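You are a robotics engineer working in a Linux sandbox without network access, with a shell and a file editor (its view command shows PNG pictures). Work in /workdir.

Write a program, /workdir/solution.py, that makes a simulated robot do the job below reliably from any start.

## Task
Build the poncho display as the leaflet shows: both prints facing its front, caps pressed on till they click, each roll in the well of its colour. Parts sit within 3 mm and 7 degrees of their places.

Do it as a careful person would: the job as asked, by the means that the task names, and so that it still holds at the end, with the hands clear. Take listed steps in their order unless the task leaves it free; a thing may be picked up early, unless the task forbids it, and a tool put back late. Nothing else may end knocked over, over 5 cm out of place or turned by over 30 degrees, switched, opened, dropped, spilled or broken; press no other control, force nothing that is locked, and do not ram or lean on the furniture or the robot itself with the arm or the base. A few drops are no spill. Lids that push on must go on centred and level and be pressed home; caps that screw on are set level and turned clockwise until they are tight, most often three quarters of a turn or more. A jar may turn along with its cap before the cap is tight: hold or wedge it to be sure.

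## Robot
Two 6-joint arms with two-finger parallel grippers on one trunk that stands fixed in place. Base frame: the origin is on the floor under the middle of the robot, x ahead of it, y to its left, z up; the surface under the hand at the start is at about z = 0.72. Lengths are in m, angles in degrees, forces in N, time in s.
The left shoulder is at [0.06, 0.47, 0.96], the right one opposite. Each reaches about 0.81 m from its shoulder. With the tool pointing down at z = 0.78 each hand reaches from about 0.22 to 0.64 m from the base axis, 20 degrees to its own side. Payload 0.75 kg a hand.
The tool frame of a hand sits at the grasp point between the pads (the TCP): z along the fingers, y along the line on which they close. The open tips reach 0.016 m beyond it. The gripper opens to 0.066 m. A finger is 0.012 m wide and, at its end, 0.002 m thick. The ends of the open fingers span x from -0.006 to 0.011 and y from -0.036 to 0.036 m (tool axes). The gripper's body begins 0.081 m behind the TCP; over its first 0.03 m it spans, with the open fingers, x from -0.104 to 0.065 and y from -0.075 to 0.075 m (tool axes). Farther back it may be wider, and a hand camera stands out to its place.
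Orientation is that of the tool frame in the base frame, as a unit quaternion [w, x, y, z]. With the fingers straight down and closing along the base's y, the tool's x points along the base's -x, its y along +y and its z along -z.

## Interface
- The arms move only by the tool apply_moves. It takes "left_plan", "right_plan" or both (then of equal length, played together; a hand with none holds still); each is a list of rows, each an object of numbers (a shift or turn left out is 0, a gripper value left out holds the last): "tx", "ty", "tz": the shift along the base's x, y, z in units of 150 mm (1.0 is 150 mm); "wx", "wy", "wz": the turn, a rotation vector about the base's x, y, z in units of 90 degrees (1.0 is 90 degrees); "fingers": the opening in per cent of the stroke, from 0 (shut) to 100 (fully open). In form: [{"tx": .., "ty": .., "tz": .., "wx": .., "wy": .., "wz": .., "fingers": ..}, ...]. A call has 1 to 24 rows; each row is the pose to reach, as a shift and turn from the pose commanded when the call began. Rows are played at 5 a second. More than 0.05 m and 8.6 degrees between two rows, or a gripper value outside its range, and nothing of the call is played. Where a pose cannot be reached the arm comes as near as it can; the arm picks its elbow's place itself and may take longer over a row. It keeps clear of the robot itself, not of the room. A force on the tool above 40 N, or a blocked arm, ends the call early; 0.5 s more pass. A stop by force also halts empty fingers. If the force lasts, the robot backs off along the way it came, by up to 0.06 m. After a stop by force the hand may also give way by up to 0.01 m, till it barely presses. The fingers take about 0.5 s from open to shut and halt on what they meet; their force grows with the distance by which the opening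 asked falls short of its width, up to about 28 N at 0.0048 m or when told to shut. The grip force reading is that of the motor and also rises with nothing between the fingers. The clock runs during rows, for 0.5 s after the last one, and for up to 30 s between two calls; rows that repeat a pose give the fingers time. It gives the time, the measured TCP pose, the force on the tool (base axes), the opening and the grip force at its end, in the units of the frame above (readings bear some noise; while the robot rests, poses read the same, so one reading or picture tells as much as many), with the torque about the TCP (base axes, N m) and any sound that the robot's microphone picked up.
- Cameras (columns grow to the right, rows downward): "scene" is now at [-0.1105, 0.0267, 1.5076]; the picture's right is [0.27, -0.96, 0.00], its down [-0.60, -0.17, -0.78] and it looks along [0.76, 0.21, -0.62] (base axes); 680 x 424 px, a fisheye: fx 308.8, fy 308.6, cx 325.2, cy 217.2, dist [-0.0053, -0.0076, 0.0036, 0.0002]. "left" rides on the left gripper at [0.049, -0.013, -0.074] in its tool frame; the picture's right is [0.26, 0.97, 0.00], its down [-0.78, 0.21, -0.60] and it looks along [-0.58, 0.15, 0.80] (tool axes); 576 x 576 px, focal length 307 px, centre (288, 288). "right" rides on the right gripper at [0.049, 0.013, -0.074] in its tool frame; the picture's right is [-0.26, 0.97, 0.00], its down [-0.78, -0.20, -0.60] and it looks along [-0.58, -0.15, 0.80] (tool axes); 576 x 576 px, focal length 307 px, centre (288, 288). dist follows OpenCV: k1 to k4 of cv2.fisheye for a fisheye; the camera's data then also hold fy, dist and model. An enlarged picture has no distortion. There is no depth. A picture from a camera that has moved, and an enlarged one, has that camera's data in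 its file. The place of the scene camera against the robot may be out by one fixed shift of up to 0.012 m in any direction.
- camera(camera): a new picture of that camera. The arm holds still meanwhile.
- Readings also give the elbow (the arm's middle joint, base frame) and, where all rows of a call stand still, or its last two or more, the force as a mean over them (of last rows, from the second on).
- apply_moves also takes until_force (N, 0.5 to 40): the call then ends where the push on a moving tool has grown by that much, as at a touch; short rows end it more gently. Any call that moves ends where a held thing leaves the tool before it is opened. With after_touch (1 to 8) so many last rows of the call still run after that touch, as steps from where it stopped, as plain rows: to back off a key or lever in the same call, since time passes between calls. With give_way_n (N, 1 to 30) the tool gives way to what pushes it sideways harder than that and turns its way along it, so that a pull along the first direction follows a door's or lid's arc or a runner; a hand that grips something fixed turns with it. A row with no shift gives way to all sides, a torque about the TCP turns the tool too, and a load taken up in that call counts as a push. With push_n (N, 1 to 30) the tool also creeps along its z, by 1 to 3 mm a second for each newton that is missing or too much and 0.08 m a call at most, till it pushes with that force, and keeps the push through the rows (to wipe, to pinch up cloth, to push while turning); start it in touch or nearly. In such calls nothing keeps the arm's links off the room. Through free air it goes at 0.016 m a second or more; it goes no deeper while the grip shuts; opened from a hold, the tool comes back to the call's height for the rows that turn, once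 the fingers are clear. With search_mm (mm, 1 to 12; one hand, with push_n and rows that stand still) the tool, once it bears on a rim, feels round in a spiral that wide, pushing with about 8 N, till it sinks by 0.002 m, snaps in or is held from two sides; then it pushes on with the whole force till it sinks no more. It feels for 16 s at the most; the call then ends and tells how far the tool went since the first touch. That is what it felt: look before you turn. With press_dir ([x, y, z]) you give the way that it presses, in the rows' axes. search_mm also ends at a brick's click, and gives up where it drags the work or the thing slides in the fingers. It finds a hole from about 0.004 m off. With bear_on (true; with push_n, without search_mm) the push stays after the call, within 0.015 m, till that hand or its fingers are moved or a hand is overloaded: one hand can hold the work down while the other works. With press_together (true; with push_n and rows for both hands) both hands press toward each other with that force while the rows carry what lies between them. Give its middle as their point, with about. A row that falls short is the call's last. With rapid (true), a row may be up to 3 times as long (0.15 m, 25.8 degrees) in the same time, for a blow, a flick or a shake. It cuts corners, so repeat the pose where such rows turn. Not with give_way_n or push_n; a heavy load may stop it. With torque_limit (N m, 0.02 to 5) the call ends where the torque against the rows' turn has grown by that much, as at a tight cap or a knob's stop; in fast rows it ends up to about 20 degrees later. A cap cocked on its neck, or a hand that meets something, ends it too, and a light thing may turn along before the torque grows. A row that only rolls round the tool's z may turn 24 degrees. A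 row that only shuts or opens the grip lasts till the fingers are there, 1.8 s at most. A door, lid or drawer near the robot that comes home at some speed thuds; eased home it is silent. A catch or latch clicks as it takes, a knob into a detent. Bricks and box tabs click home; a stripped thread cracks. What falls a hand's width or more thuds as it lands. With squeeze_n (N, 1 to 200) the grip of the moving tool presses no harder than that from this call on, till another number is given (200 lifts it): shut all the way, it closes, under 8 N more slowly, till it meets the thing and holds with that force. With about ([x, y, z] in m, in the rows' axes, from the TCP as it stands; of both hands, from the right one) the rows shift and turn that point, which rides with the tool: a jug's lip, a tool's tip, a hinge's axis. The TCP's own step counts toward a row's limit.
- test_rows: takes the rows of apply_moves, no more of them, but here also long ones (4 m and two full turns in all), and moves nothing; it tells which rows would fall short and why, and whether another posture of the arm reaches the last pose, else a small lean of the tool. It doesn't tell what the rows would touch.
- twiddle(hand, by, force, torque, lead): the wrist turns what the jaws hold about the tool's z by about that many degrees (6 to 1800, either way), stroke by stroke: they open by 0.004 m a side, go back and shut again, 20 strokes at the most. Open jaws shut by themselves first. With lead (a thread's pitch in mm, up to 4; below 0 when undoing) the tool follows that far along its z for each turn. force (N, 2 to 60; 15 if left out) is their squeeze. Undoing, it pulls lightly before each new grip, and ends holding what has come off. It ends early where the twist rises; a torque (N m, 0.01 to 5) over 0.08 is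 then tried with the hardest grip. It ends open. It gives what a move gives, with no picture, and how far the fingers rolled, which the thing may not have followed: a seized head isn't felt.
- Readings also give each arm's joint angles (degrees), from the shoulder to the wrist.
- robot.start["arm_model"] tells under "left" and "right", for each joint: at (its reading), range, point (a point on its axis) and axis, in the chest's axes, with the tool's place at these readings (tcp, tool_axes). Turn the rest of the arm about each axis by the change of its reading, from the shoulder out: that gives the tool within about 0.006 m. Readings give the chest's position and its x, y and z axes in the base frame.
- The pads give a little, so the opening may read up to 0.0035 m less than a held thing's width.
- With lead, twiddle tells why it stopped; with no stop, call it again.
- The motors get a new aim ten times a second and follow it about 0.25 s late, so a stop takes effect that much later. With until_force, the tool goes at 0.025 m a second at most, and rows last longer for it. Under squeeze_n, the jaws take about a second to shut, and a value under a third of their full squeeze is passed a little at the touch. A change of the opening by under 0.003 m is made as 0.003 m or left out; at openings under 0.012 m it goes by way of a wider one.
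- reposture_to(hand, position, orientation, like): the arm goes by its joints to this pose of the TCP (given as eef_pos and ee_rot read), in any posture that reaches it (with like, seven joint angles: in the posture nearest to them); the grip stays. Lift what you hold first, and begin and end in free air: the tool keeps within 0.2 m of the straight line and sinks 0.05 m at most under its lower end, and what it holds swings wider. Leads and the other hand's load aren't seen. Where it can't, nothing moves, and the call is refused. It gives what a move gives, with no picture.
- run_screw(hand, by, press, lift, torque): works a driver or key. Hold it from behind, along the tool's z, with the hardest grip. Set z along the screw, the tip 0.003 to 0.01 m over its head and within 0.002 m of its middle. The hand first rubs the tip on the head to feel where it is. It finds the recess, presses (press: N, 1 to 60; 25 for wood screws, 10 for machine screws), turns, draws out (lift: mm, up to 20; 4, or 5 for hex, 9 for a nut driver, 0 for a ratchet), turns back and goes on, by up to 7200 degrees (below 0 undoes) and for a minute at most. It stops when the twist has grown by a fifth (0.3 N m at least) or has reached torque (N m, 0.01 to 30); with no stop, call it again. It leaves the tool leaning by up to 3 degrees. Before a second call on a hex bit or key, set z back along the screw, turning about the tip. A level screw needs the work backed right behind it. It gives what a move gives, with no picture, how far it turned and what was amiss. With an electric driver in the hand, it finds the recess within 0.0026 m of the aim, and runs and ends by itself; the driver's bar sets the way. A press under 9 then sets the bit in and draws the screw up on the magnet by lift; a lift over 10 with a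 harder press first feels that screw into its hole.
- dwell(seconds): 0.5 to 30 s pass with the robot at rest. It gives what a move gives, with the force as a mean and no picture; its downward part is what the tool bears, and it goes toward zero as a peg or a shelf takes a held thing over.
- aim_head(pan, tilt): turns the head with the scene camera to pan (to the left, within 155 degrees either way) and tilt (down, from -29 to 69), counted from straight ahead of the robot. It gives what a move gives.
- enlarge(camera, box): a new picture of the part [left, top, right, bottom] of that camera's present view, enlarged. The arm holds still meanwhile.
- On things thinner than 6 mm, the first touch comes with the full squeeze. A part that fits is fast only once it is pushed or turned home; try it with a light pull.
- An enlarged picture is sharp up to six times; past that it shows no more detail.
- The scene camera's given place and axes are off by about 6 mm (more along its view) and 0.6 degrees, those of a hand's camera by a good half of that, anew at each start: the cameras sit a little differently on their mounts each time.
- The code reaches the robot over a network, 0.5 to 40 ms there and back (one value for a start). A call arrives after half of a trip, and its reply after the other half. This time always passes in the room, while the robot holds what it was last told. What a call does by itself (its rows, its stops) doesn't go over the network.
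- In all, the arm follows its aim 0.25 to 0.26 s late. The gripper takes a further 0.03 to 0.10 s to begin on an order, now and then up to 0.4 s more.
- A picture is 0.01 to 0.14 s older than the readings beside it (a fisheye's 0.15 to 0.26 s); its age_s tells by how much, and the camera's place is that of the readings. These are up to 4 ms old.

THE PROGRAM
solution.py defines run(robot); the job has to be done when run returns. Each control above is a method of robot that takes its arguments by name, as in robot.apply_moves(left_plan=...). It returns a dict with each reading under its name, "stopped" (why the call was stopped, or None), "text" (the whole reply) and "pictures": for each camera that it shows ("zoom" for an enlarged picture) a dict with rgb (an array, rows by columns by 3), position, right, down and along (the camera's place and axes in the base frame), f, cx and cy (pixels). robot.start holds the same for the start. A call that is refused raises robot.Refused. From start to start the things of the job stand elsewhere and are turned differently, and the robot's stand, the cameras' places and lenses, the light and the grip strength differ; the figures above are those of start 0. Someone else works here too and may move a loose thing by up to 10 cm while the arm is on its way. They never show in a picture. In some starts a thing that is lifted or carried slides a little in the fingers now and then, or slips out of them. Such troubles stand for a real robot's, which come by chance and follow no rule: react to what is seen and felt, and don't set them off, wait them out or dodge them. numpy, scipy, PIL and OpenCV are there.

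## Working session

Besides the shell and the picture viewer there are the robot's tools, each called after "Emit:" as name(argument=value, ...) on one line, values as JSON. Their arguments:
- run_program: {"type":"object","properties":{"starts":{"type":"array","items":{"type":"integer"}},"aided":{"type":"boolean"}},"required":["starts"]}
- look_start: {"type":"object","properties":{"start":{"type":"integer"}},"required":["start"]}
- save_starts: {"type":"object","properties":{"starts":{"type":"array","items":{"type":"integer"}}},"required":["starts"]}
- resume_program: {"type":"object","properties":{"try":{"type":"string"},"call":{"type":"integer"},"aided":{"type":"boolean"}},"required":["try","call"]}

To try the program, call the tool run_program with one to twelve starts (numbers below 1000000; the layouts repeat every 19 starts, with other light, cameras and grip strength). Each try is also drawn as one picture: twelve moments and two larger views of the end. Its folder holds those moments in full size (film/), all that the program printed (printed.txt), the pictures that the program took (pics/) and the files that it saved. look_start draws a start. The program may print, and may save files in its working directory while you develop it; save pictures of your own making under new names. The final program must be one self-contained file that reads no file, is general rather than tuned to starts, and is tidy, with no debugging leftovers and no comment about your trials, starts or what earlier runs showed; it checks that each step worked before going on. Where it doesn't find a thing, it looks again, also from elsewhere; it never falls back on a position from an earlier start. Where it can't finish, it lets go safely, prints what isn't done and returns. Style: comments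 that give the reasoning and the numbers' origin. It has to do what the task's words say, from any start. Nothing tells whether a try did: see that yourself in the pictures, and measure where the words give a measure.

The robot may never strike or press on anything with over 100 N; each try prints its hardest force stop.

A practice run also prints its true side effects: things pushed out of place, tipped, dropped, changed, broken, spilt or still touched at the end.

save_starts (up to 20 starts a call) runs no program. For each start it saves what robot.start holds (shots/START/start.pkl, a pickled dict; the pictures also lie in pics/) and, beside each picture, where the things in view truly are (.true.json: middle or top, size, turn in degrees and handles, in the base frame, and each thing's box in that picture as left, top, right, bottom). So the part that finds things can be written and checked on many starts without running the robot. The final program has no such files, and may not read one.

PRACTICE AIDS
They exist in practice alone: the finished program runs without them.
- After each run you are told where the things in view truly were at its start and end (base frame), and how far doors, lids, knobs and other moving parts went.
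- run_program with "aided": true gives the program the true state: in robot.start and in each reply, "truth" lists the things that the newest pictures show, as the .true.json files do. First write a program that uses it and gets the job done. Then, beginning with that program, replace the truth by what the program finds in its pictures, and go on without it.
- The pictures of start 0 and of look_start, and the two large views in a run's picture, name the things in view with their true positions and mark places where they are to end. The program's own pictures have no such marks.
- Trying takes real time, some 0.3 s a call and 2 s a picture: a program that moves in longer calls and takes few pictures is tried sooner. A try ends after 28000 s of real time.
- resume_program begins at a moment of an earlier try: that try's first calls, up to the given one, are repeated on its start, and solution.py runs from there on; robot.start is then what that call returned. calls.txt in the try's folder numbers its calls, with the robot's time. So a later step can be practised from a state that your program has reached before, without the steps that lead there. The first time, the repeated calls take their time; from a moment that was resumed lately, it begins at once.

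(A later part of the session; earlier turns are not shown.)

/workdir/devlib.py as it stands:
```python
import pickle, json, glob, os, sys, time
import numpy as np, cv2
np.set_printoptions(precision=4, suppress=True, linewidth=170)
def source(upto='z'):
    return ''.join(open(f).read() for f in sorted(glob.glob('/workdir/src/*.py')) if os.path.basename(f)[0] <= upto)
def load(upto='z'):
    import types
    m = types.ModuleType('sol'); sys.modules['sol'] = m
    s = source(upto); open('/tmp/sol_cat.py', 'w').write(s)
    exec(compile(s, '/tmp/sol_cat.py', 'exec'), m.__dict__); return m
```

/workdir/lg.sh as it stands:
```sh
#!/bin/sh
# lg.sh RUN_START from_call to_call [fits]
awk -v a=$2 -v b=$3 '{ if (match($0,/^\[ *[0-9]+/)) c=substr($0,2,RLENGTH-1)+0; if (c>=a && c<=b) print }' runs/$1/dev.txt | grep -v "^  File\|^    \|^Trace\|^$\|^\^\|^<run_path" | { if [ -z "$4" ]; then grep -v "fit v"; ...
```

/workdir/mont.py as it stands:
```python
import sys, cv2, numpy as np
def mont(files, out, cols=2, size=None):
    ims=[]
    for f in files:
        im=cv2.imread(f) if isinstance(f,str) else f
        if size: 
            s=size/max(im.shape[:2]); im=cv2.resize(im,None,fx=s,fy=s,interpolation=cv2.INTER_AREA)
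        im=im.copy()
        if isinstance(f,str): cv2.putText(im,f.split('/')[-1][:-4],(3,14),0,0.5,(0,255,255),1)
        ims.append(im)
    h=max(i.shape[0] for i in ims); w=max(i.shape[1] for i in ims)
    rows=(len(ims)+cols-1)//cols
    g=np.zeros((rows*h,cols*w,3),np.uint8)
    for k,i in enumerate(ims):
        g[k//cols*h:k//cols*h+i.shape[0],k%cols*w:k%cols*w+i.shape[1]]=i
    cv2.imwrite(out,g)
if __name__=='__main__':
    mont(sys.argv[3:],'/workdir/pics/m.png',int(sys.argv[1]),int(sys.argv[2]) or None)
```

```bash
cd /workdir && ./lg.sh 020_start109 376 440 f | grep -v "move\|reposture" | cut -c1-130 | head -90
```

```text
[377 607s] fit v154 s strip n=61 share=0.96 d=[-3.2 2.1 -0.3 -0.1 0.9 -0.3] 0.2s
[377 607s] fit v153 l strip n=38 share=0.90 d=[-0.3 -0.5 0. 0.3 0. 0. ] 0.2s
[377 607s] fit v154 s strip n=119 share=0.53 d=[-0.5 -0.1 1.2 0.1 1.4 0.1] 0.1s
[377 607s] fit v153 l strip n=38 share=0.90 d=[0.1 0.2 -3.3 0.6 -0.1 0.2] 0.1s
[377 607s] fit v154 s strip n=61 share=0.98 d=[2.5 0. -1. 0. 0.4 0. ] 0.1s
[377 607s] fit v153 l strip n=39 share=0.94 d=[-0.7 0.5 3. 0.2 0.3 -0.2] 0.1s
[377 607s] fit v154 s strip n=63 share=0.89 d=[-1.1 0.5 -2.9 -0. 2.3 0.1] 0.1s
[377 607s] fit v153 l strip n=38 share=0.89 d=[6.9 -0.9 -1.9 0.2 -0.1 0. ] 0.1s
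[377 607s] CONFIRM strip 28 grip [x81 z33 lean43 head180] [-36.4 -0.6 79.6]
[377 607s] fit v154 s plinth n=144 share=0.90 d=[0. 0. 0.1 -0. -0. -0.1] 0.0s
[377 607s] fit v153 l plinth n=60 share=0.91 d=[-0.2 -0.1 0.7 -0. -0.1 0.1] 0.1s
[377 607s] CONFIRM plinth 32
[381 612s] fit v156 s strip n=71 share=0.74 d=[-0.2 0. 0.7 -0.1 0.3 -0.1] 0.1s
[381 612s] fit v155 l strip n=38 share=0.92 d=[0.1 -0.7 -1.6 0.6 -0.4 0.3] 0.1s
[381 612s] fit v156 s strip n=81 share=0.68 d=[-0.2 0.1 -0.2 -0.2 0.3 -0.1] 0.1s
[381 612s] fit v155 l strip n=38 share=0.97 d=[10.8 -1.1 -3.2 0.9 -0.5 0.4] 0.1s
[381 612s] fit v156 s strip n=79 share=0.77 d=[-12.8 0.2 -0.7 -0.2 0.3 -0.1] 0.1s
[381 612s] fit v155 l strip n=38 share=0.92 d=[0.2 -0.8 -1.9 0.6 -0.5 0.4] 0.1s
[381 612s] fit v156 s strip n=71 share=0.75 d=[-1.6 0.2 -0.5 -0.1 0.3 -0.1] 0.1s
[381 612s] fit v155 l strip n=38 share=0.92 d=[0.2 -0.8 -1.8 0.6 -0.5 0.4] 0.1s
[381 612s] CONFIRM strip 17 grip [x81 z32 lean43 head180] [-37.7 -0.5 78.9]
[381 612s] fit v156 s plinth n=145 share=0.90 d=[-0. -0. 0.1 -0. -0. -0. ] 0.0s
[381 612s] fit v155 l plinth n=57 share=0.92 d=[0. 0.1 0. 0. -0. 0.1] 0.0s
[381 612s] CONFIRM plinth 31
[385 622s] fit v158 s strip n=122 share=0.48 d=[-0.5 -0. 7.2 -0.2 0.8 0. ] 0.1s
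[385 622s] fit v157 l strip n=17 share=0.90 d=[-0.2 0.4 0.3 0.8 0.6 -0.2] 0.1s
[385 622s] fit v158 s strip n=123 share=0.71 d=[-0.2 -0. 0.1 0.2 0.5 0. ] 0.3s
[385 622s] fit v157 l strip n=25 share=0.88 d=[-0.2 0.1 -1. 0.6 -0.1 0.2] 0.1s
[385 622s] fit v158 s strip n=140 share=0.73 d=[-2.4 -0.2 -0.5 0.3 0.5 0.1] 0.3s
[385 622s] fit v157 l strip n=4 share=0.00 d=[0. 0. 0. 0. 0. 0.] 0.0s
[385 622s] fit v158 s strip n=140 share=0.73 d=[-7.7 -0.4 -0.9 0.3 0.4 0.2] 0.3s
[385 622s] fit v157 l strip n=4 share=0.00 d=[0. 0. 0. 0. 0. 0.] 0.0s
[385 622s] CONFIRM strip 7 grip [x108 z22 lean43 head180] [-64.9 -0.3 88.9]
[385 622s] fit v158 s plinth n=152 share=0.91 d=[0.7 0.5 -0.1 -0. 0. 0.4] 0.0s
[385 622s] fit v157 l plinth n=69 share=0.79 d=[-0.5 -0.3 0.4 -0. -0. 0.2] 0.0s
[385 622s] CONFIRM plinth 28
[385 622s] HEIGHT_OVER strip 6.5 rel [-27.4 0.5 5.4 0.4 0.7 -0.6]
[385 622s] HEIGHT_OVER strip 6.5 rel [-27.4 0.5 5.4 0.4 0.7 -0.6]
[387 629s] TROUBLE 8,in attempt
[388 630s] GRIP left 0 -> 3.8
[390 631s] fit v159 s plinth n=144 share=0.70 d=[-0.1 -0. 0. 0. -0.1 -0.1] 0.0s
[390 631s] SITS strip False [-3.8 -4.8 27.8 -15.1 1.4 0.4]
[396 643s] fit v162 s strip n=236 share=0.69 d=[-0.7 5.2 -2.4 -0.3 -0.7 0.1] 0.3s
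[396 643s] fit v161 l strip n=0 share=0.00 d=[0. 0. 0. 0. 0. 0.] 0.0s
[396 643s] fit v162 s strip n=205 share=0.93 d=[5.2 0.2 -0.1 0.1 -0.2 -0. ] 0.1s
[396 643s] fit v161 l strip n=38 share=0.89 d=[-0.4 -0.1 1.6 0. 0.1 0. ] 0.1s
[396 643s] fit v162 s strip n=207 share=0.92 d=[0.3 0.4 -0.2 0.1 1.6 0.1] 0.1s
[396 643s] fit v161 l strip n=38 share=0.89 d=[-0.3 -0.2 0.9 0.1 0.1 -0. ] 0.1s
[396 643s] fit v162 s strip n=207 share=0.92 d=[13.4 0.5 0.8 0.1 -0.1 -0.1] 0.2s
[396 643s] fit v161 l strip n=38 share=0.91 d=[-0.2 -0.3 1. 0.1 0. 0. ] 0.1s
[396 643s] CONFIRM strip 88 grip [x80 z34 lean43 head180] [-36.5 -0.6 79.2]
[396 643s] LEG strip cost 5.4 left home [x80 z34 lean43 head180]
[400 653s] fit v164 s strip n=57 share=0.95 d=[0.1 0.1 -0.6 0. -0.1 -0. ] 0.2s
[400 653s] fit v163 l strip n=37 share=0.94 d=[-0.7 -0.6 0.6 0.1 -0.2 0.2] 0.2s
[400 653s] fit v164 s strip n=60 share=0.93 d=[1.3 0.2 -5.7 0. -2.1 -0.1] 0.2s
[400 653s] fit v163 l strip n=39 share=0.93 d=[10.3 -1.2 -1.9 0.3 -0.3 0.2] 0.1s
[400 653s] fit v164 s strip n=58 share=0.96 d=[0.4 0.3 -8.2 -0. -0.2 0. ] 0.2s
[400 653s] fit v163 l strip n=40 share=0.92 d=[14.9 -1.3 -2.9 0.4 -0.3 0.2] 0.1s
[400 653s] fit v164 s strip n=61 share=0.91 d=[-0.8 0. -0.3 -0. 1.7 0.1] 0.1s
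[400 653s] fit v163 l strip n=39 share=0.94 d=[10. -1.1 -1.8 0.4 -0.3 0.2] 0.1s
[400 653s] CONFIRM strip 43 grip [x86 z36 lean43 head-180] [-38. 0.9 84.9]
[400 653s] fit v164 s plinth n=155 share=0.88 d=[-0.2 0.5 0. -0. -0. -0. ] 0.0s
[400 653s] fit v163 l plinth n=53 share=0.93 d=[0.2 -0.3 0.6 -0.1 -0.1 0. ] 0.1s
[400 653s] CONFIRM plinth 30
[404 658s] fit v166 s strip n=117 share=0.98 d=[2.1 0.1 1. -0.2 0.1 0. ] 0.2s
[404 658s] fit v165 l strip n=38 share=0.95 d=[-0.1 0.1 0.3 0.2 -0.1 0.1] 0.1s
[404 658s] fit v166 s strip n=117 share=0.98 d=[2.2 0. 0.7 -0. 0.1 -0. ] 0.1s
[404 658s] fit v165 l strip n=38 share=0.95 d=[-0.2 0.2 0.7 0. -0.1 0.1] 0.1s
[404 658s] fit v166 s strip n=134 share=0.88 d=[-0.1 0.1 0.1 -0. 0.2 -0. ] 0.1s
[404 658s] fit v165 l strip n=18 share=0.73 d=[3. 1.5 0.4 0.6 0.4 -0.1] 0.1s
[404 658s] fit v166 s strip n=56 share=0.99 d=[-0. -0. 0.7 -0. 0. -0. ] 0.1s
[404 658s] fit v165 l strip n=49 share=0.82 d=[-0.3 -0.6 -0.1 -0.2 -0.5 0.3] 0.2s
[404 658s] CONFIRM strip 56 grip [x82 z34 lean43 head180] [-36.6 0.6 80.7]
[404 658s] fit v166 s plinth n=144 share=0.85 d=[-0. 0. 0.1 0. 0. 0. ] 0.0s
[404 658s] fit v165 l plinth n=65 share=0.87 d=[0.3 -0.2 0. -0. -0. 0.1] 0.0s
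[404 658s] CONFIRM plinth 23
[408 668s] fit v168 s strip n=104 share=0.31 d=[-1.3 -0.3 4.6 -0.4 2.5 -0. ] 0.1s
[408 668s] fit v167 l strip n=17 share=0.96 d=[0.2 0.1 -0. 0.2 -0.1 0.1] 0.1s
[408 668s] fit v168 s strip n=140 share=0.71 d=[-1.3 -0.1 0.3 0.2 -0.2 0.1] 0.2s
[408 668s] fit v167 l strip n=4 share=0.00 d=[0. 0. 0. 0. 0. 0.] 0.0s
[408 668s] fit v168 s strip n=136 share=0.70 d=[0. -0.1 0.2 0.1 -0.2 0. ] 0.2s
[408 668s] fit v167 l strip n=7 share=0.00 d=[0. 0. 0. 0. 0. 0.] 0.0s
[408 668s] fit v168 s strip n=127 share=0.50 d=[-1.1 -0.1 6.8 -0.1 2.1 -0. ] 0.1s
[408 668s] fit v167 l strip n=27 share=0.85 d=[9.7 0.7 -0.1 0.3 0.2 -0.2] 0.1s
[408 668s] CONFIRM strip 14 grip [x107 z21 lean43 head-180] [-63.7 0.7 89. ]
[408 668s] fit v168 s plinth n=143 share=0.91 d=[0.4 0.1 -0.1 -0. 0. 0.2] 0.0s
[408 668s] fit v167 l plinth n=68 share=0.79 d=[-0.3 -0. 0.5 -0. -0. 0.2] 0.0s
[408 668s] CONFIRM plinth 26
[408 668s] HEIGHT_OVER strip 5.6 rel [-26.5 -0.2 5.4 0.2 -0.1 0.1]
[408 668s] HEIGHT_OVER strip 5.6 rel [-26.5 -0.2 5.4 0.2 -0.1 0.1]
```

```bash
cd /workdir && python3 rep.py 020_start109 3 520 156n 158n 158b 157n 168n 168b
```

```text
(no output)
```

View /workdir/pics/m.png

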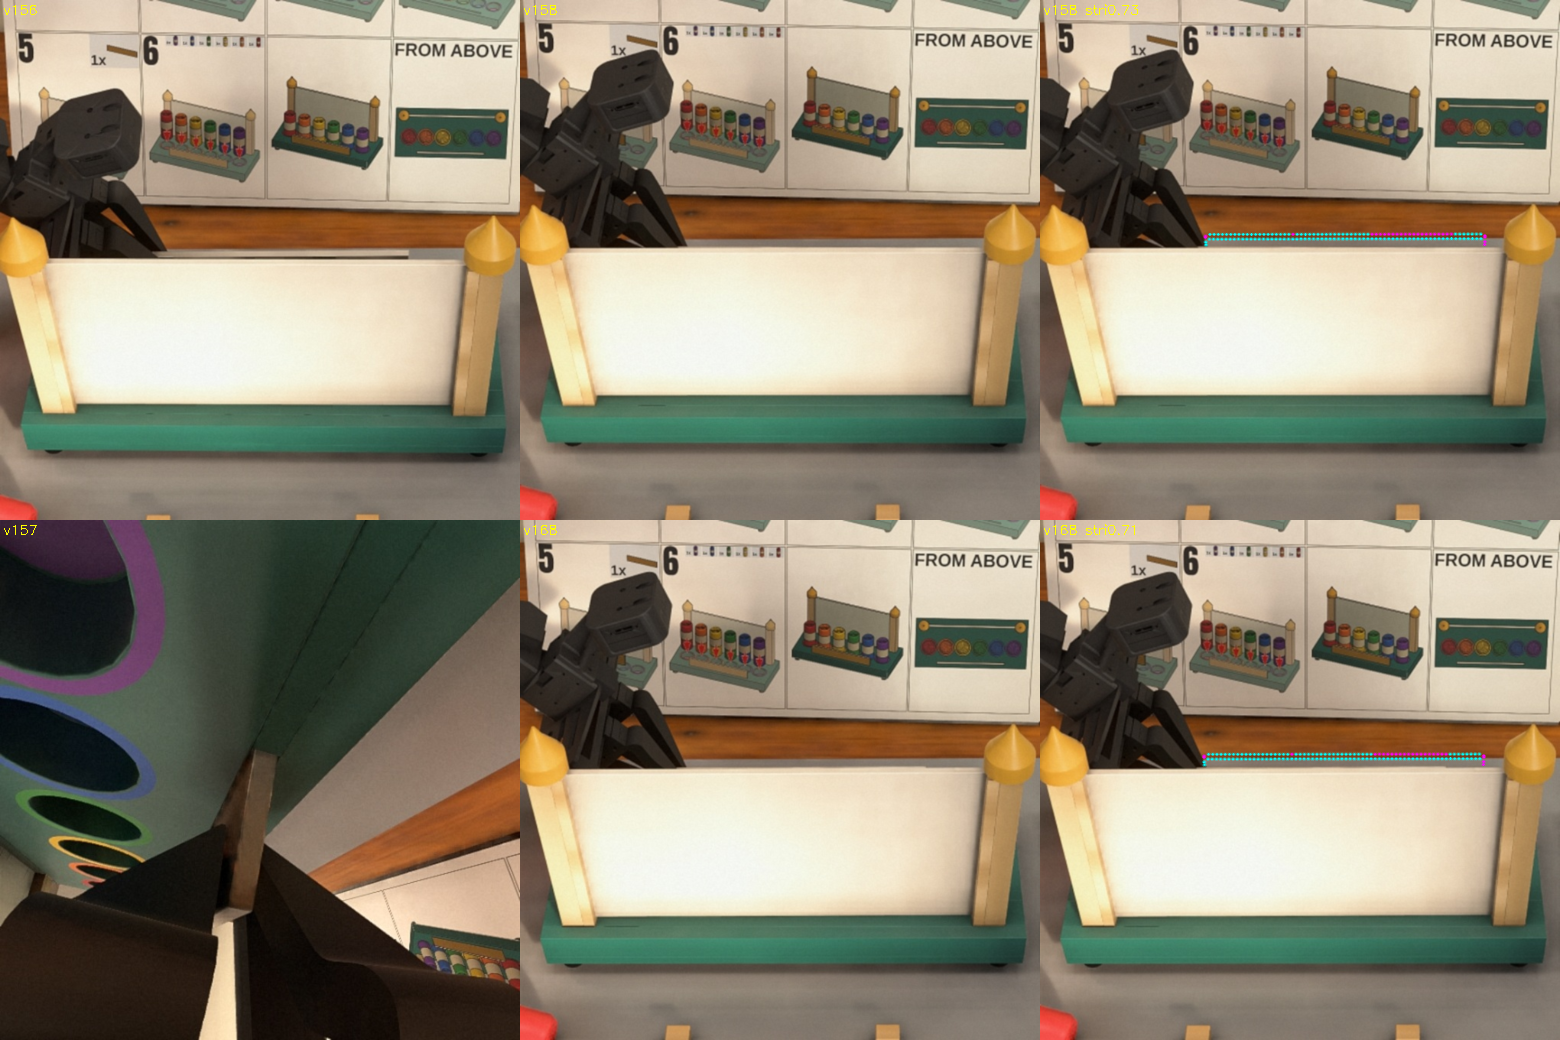

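```bash
cd /workdir && cat held_data.py; cat held6.py; cat held.py | head -50; ls -la /tmp/held.pkl; sed -n '/^def visible_edges/,/^def candidates/p' src/c_vision.py
```

```text
"""collects all measure() calls of earlier runs: views, believed poses, covers"""
from ck import *
import re
from rep import read
out=[]
for run in sorted(glob.glob('/workdir/runs/01[89]_*')):
    name=run.split('/')[-1]
    V,F,M=read(name)
    try: j=ck(name,6)
    except Exception: continue
    eye={a.hand:a.eye.local for a in j.scene.arms}
    vs=[]; seen=set()
    for l in open(run+'/dev.txt'):
        m=re.search(r'fit v(\d+) ',l)
        if m: vs.append(int(m[1])); continue
        m=re.match(r'\[ *(\d+).*CONFIRM (.*?) (-?\d+) grip (.*)',l)
        if m and vs:
            nos=sorted(set(vs[-4:]))
            if len(nos)==2 and nos[0] not in seen:
                seen.add(nos[0])
                fits=[[f for f in F if f[1]==n and f[2]==m[2]] for n in nos]
                hand=V[nos[0]][2]
                if hand in eye and all(len(f)>=2 for f in fits):
                    out.append(dict(run=name,call=int(m[1]),part=m[2],shape=fits[0][0][3],ev=int(m[3]),text=m[4],eye=eye[hand],views=[V[n][:8] for n in nos],
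                        fits=[[(f[4],f[6],f[7],len(f[8])) for f in fs[:2]] for fs in fits],covers=[fs[0][9] for fs in fits],first=vs[-4]))
        if 'CONFIRM' in l: vs=[]
pickle.dump(out,open('/tmp/held.pkl','wb')); print(len(out))
import collections; print(collections.Counter(o['shape'] for o in out))
import pickle,numpy as np
R=pickle.load(open('/tmp/hyps.pkl','rb'))
R=[r for r in R if r['key'] not in [('019_start94',175)] and not (r['key'][0]=='019_start71' and 175<r['key'][1]<225)]
def pooled(h): n=h[0][0]+h[1][0]; return (h[0][0]*h[0][1]+h[1][0]*h[1][1])/n if n else 1
def ev(h,t=.5): return sum(n*(s-t) for n,s in h[:2])
for sh in ('POST','SIGN','ROLL','STRIP','CAP'):
    rs=[r for r in R if r['shape']==sh]
    print(sh,'still',np.percentile([pooled(r['still'][0]) for r in rs],[0,5,10,25,50]).round(2),'slid(err>4)',np.percentile([pooled(r['slid'][0]) for r in rs if r['slid'][0][2]>4] or [0],[50,75,90,95,100]).round(2))
def choose(hs,clear,t,margin):
    if pooled(hs[0])>clear: return hs[0]
    k=np.argmax([ev(h,t)-margin*(i>0) for i,h in enumerate(hs)]); return hs[k]
for clear,t,margin in [(1,.5,6),(.85,.5,6),(.8,.5,6),(.75,.5,6),(.7,.5,6),(1,.7,6),(1,.8,6),(.85,.7,6),(.8,.7,6),(.85,.8,4),(.9,.8,4),(.8,.8,4),(.8,.7,3),(.85,.9,4),(1,1,4)]:
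    s=f'{clear} {t} {margin}: '
    for sh in ('POST','SIGN','ROLL','STRIP','CAP'):
        rs=[r for r in R if r['shape']==sh]
        a=[choose(r['still'],clear,t,margin) for r in rs]; b=[choose(r['slid'],clear,t,margin) for r in rs]
        # unnoticed: wrong by >4 mm and believed slide below 12 mm
        s+=f"{sh} {sum(h[2]>3 for h in a)}/{sum(h[2]>4 for h in b)}/{sum(h[2]>4 and h[3]<12 and ev(h)>=0 for h in b)}  "
    print(s)
print()
def f(h): return f"[{h[0][0]}:{h[0][1]:.2f} {h[1][0]}:{h[1][1]:.2f} e{h[2]:.0f} m{h[3]:.0f}]"
for r in R:
    if any(choose(r['still'],*a)[2]>3 for a in ((1,.5,6),(.85,.5,6),(1,.5,2))): print(r['shape'],r['key'],*map(f,r['still']))
print('post slid, missed')
for r in R:
    if r['shape']=='POST' and choose(r['slid'],1,.7,6)[2]>4: print(r['key'][1],*map(f,r['slid']))
from ck import *
from rep import mkview
D=pickle.load(open('/tmp/held.pkl','rb'))
def build(c,noise=0,rng=None):
    sc=object.__new__(Scene); b=sc.belief=Belief()
    tool=Frame(b,np.eye(4),spread(.5,.1)); eye=Frame(b,c['eye'],spread(.3,.1),tool)
    part=Part(b,c['part'],S.__dict__[c['shape']],'wood'); hl=c['eye']@inverse(c['views'][0][7])@c['views'][1][7]; local=c['eye']@c['fits'][0][0][0] if c['first']==c['views'][0][1] else hl@c['fits'][1][0][0]
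    part.put(local,seen_from(local,.3*GRIPPED),tool)
    head=Frame(b,hl,spread(.3,.01))
    views=[]
    for e,fr in zip(c['views'],(eye,head)): v=mkview(e); v.eye=fr; views.append(v)
    cov={v:[(Solid(a.astype(float),p.astype(float)),g) for a,p,g in cs] for v,cs in zip(views,c['covers'])}
    sc.covers=lambda v,p: cov[v]
    return sc,part,views
def old(sc,views,part):
    local=part.local
    return sc.confirm(views,part,[(AS_IT_IS,seen_from(local,d)) for d in (CREPT,SLID)],hasty=False)
def foot(part):
    c=part.shape.solids[0].corners; return carry(part.local,c[c[:,2]<MM])
def err(part,f):
    g=foot(part)
    return np.linalg.norm(g.mean(0)-f.mean(0))*1e3 if part.shape.outline else np.linalg.norm(g-f,axis=1).max()*1e3
def perturb(part,rng,size=.02,deg=10):
    down=-part.local[:3,2]*(1,0,1); a=rng.normal()*.3; d=unit(down); d=spin([0,a,0])@d
    part.local=inverse(shift(*(d*size*rng.uniform(.5,1.1)))@turn_y(rng.choice([-1,1])*deg*rng.uniform(.3,1.1)))@part.local
if __name__=='__main__':
    rng=np.random.default_rng(0)
    for shape in ('POST','ROLL','SIGN','STRIP','CAP'):
        cs=[c for c in D if c['shape']==shape and c['run'] not in('019_start80','019_start88')]; res=[]
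        for c in cs[::len(cs)//24]:
            sc,part,views=build(c); ev=old(sc,views,part); f=foot(part)
            sc,part,views=build(c); perturb(part,rng,.008 if shape in('CAP','STRIP') else .02); ev2=old(sc,views,part); res.append((ev,ev2,err(part,f)))
        print(shape,' '.join(f'{a:.0f}/{b:.0f}:{e:.0f}' for a,b,e in res),flush=True)
-rw-r--r-- 1 agent agent 235991477 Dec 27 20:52 /tmp/held.pkl
def visible_edges(view, shape, relative, covers=()):
    """The edge samples that are in the picture and not behind anything.

    relative is the part's pose in the camera's frame; covers are (solid, margin) in that frame."""
    eye = inverse(relative)[:3, 3]
    edges = shape.edges(eye)
    edges = edges[view.shows(carry(relative, edges[:, :3]))]
    for solid in shape.solids:
        edges = edges[~solid.hides(eye, edges[:, :3], -0.2 * MM)]
    for solid, margin in covers:
        edges = edges[~solid.hides(np.zeros(3), carry(relative, edges[:, :3]), margin)]
    if shape is POST and len(edges):
        # Seen edge-on, the four edges of the groove's face blur into the outline, and would outvote all others.
        outline = ConvexHull(view.pixels(carry(relative, shape.solids[0].corners))).equations
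        pixels, normals, _ = view.trace(relative, edges)
        parallel = np.abs(normals @ outline[:, :2].T) > 0.95
        inside = np.where(parallel, -pixels @ outline[:, :2].T - outline[:, 2], np.inf).min(1)
        edges = edges[(inside < 0.02) | (inside > 4)]
    return edges


@dataclass
class Match:
    """How a shape fits a picture."""
    relative: np.ndarray            # its pose in the camera's frame
    count: int                      # edge samples that should be seen
    share: float                    # of those, the share found
    information: np.ndarray = None  # what the edges tell about a twist from that pose
    pull: np.ndarray = None
    merit: float = -np.inf


def first_guesses(view, edges, relative, doubt, count=4):
    """Twists within the doubt at which the edges fall on edges of the picture.

    Every shift in the picture is tried, for a few values of what else the doubt allows."""
    edges = edges[::len(edges) // 160 + 1]
    pixels, normals, rates = view.trace(relative, edges)
    mean = rates.mean(0)
    sway = mean @ doubt @ mean.T + np.eye(2)
    reach = int(min(3.2 * np.sqrt(np.linalg.eigvalsh(sway)[-1]), 130)) + 1
    gain = doubt @ mean.T @ np.linalg.inv(sway)
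    sizes, axes = np.linalg.eigh(doubt - gain @ mean @ doubt)
    rest = axes * np.sqrt(np.maximum(sizes, 0))
    _, sizes, axes = np.linalg.svd((normals[:, None] @ rates)[:, 0] @ rest / np.sqrt(len(edges)), full_matrices=False)
    if reach <= 4 and sizes[0] < 1.3:
        return [np.zeros(6)]
    stride = 1 + reach // 50
    steps = [min(int(2.5 * size / (2 + stride) + 0.4), most) for size, most in zip(sizes, (4, 2, 1))]
    grain = np.pad(view.grain(0.6 + 0.7 * stride), ((reach, reach), (reach, reach), (0, 0)))
    offsets = np.arange(-reach, reach + 1, stride)
    moves = np.stack(np.meshgrid(offsets, offsets), -1)
    unlikely = (moves @ np.linalg.inv(sway) * moves).sum(-1)
    peaks = []
    for values in itertools.product(*[np.arange(-n, n + 1) * 2.5 / (n + 0.5) for n in steps]):
        change = rest @ axes[:3].T @ values
        pixels, normals, _ = view.trace(relative @ twist(change), edges)
        total = np.zeros(moves.shape, np.float32)
        for (x, y), direction in zip(np.clip(pixels + 0.5, 0, view.size - 1).astype(int), doubled(normals)):
            total += grain[y:y + 2 * reach + 1:stride, x:x + 2 * reach + 1:stride] * direction.astype(np.float32)
        score = (total.sum(-1) / len(edges) - 0.006 * (unlikely + np.dot(values, values))).astype(np.float32)
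        tops = np.argwhere(score == cv2.dilate(score, np.ones((5, 5))))
        peaks += [(score[y, x], change + gain @ moves[y, x])
                  for y, x in tops[np.argsort(-score[tuple(tops.T)])[:count]]]
    guesses = []
    for _, change in sorted(peaks, key=lambda peak: -peak[0]):
        if len(guesses) < count and all(np.abs(rates @ (change - other)).mean() > 2.5 for other in guesses):
            guesses.append(change)
    return guesses


def refine(view, shape, expected, doubt, change, covers):
    """Draws the shape's edges onto the picture's, from a first guess of its twist."""
    relative, prior = expected @ twist(change), np.linalg.inv(doubt)
    for reach in (7, 5, 3, 2):
        if reach in (7, 3):
            edges = visible_edges(view, shape, relative, covers)
        if len(edges) < 12:
            return Match(expected, len(edges), 0.0)
        pixels, normals, rates = view.trace(relative, edges)
        miss, found = view.edge_near(pixels, normals, reach)
        rates = (normals[:, None] @ rates)[:, 0]
        # The shapes are true to about 0.15 mm. Neighbouring samples share that error, so a
        # whole part counts as no more than 24 independent ones.
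        noise = np.hypot(0.3, 0.15 * MM * view.focal / carry(relative, edges[:, :3])[:, 2])
        weight = found / noise ** 2 / max(1, found.sum() / 24)
        offset, step = untwist(inverse(expected) @ relative), np.zeros(6)
        for _ in range(3):
            robust = weight / (1 + ((miss - rates @ step) / np.maximum(reach / 4, noise)) ** 2)
            information = rates.T @ (rates * robust[:, None])
            step = np.linalg.solve(information + prior, rates.T @ (robust * miss) - prior @ offset)
        relative, miss = relative @ twist(step), miss - rates @ step
    share = np.mean(found * np.exp(-0.5 * (miss / (0.6 + noise)) ** 2))
    offset = untwist(inverse(expected) @ relative)
    return Match(relative, len(edges), share, information, rates.T @ (robust * miss),
                 share - 0.004 * offset @ prior @ offset)


def match(view, shape, expected, doubt, covers=()):
    """The best fit of a shape near its expected pose in the camera's frame."""
    edges = visible_edges(view, shape, expected, covers)
    if len(edges) < 12:
        return Match(expected, len(edges), 0.0)
    return max((refine(view, shape, expected, doubt, change, covers)
                for change in first_guesses(view, edges, expected, doubt)), key=lambda found: found.merit)


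def candidates(view, shape, likeness, rests, allowed):
```

```bash
cd /workdir && ls && wc -l src/* && cat build.sh && cat x3.py && cat /tmp/ed.py
```

```text
__pycache__
a1.py
a10.py
a11.py
a12.py
a13.py
a14.py
a15.py
a2.py
a5.py
a6.py
a7.py
a8.py
a9.py
build.sh
cal.pkl
ck.py
col.py
col2.py
col3.py
col4.py
col5.py
dev.py
devlib.py
drop.py
dry.py
e1.py
e2.py
e3.py
e4.py
e5.py
explib.py
fake.py
held.py
held2.py
held3.py
held4.py
held5.py
held6.py
held_data.py
kin.py
lg.sh
mont.py
pics
plot.py
rect.py
rep.py
runs
shots
solution.py
src
src_013
src_014
src_015
src_016
src_019
src_020
start0
t1.py
t10.py
t11.py
t2.py
t3.py
t4.py
t5.py
t6.py
t7.py
t8.py
t9.py
use.sh
vis0.py
x1.py
x2.py
x3.py
   258 src/a_geometry.py
   152 src/b_shapes.py
   257 src/c_vision.py
   152 src/d_belief.py
   175 src/e_arm.py
   301 src/f_scene.py
   423 src/g_plan.py
   379 src/h_handling.py
   231 src/i_fitting.py
   224 src/j_job.py
  2552 total
#!/bin/sh
# build.sh            -> final program;   build.sh X.py -> with dev hooks and experiment X.py
cd /workdir
if [ -z "$1" ]; then cat src/*.py > solution.py; else cat src/*.py dev.py "$1" > solution.py; fi
python3 -m py_compile solution.py && wc -l solution.py

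import sys
def sub(f, old, new, count=1):
    p=f'/workdir/src/{f}'; import glob; p=glob.glob(p+'*')[0]
    s=open(p).read()
    assert s.count(old)>=1, (f, old[:60])
    assert count==0 or s.count(old)==count, (f, s.count(old), old[:60])
    open(p,'w').write(s.replace(old,new))
def between_(f, start, end, new):
    import glob; p=glob.glob(f'/workdir/src/{f}*')[0]; s=open(p).read()
    assert s.count(start)==1,(f,start,s.count(start))
    a=s.index(start); b=s.index(end,a) if end else len(s)
    open(p,'w').write(s[:a]+new+s[b:])
```

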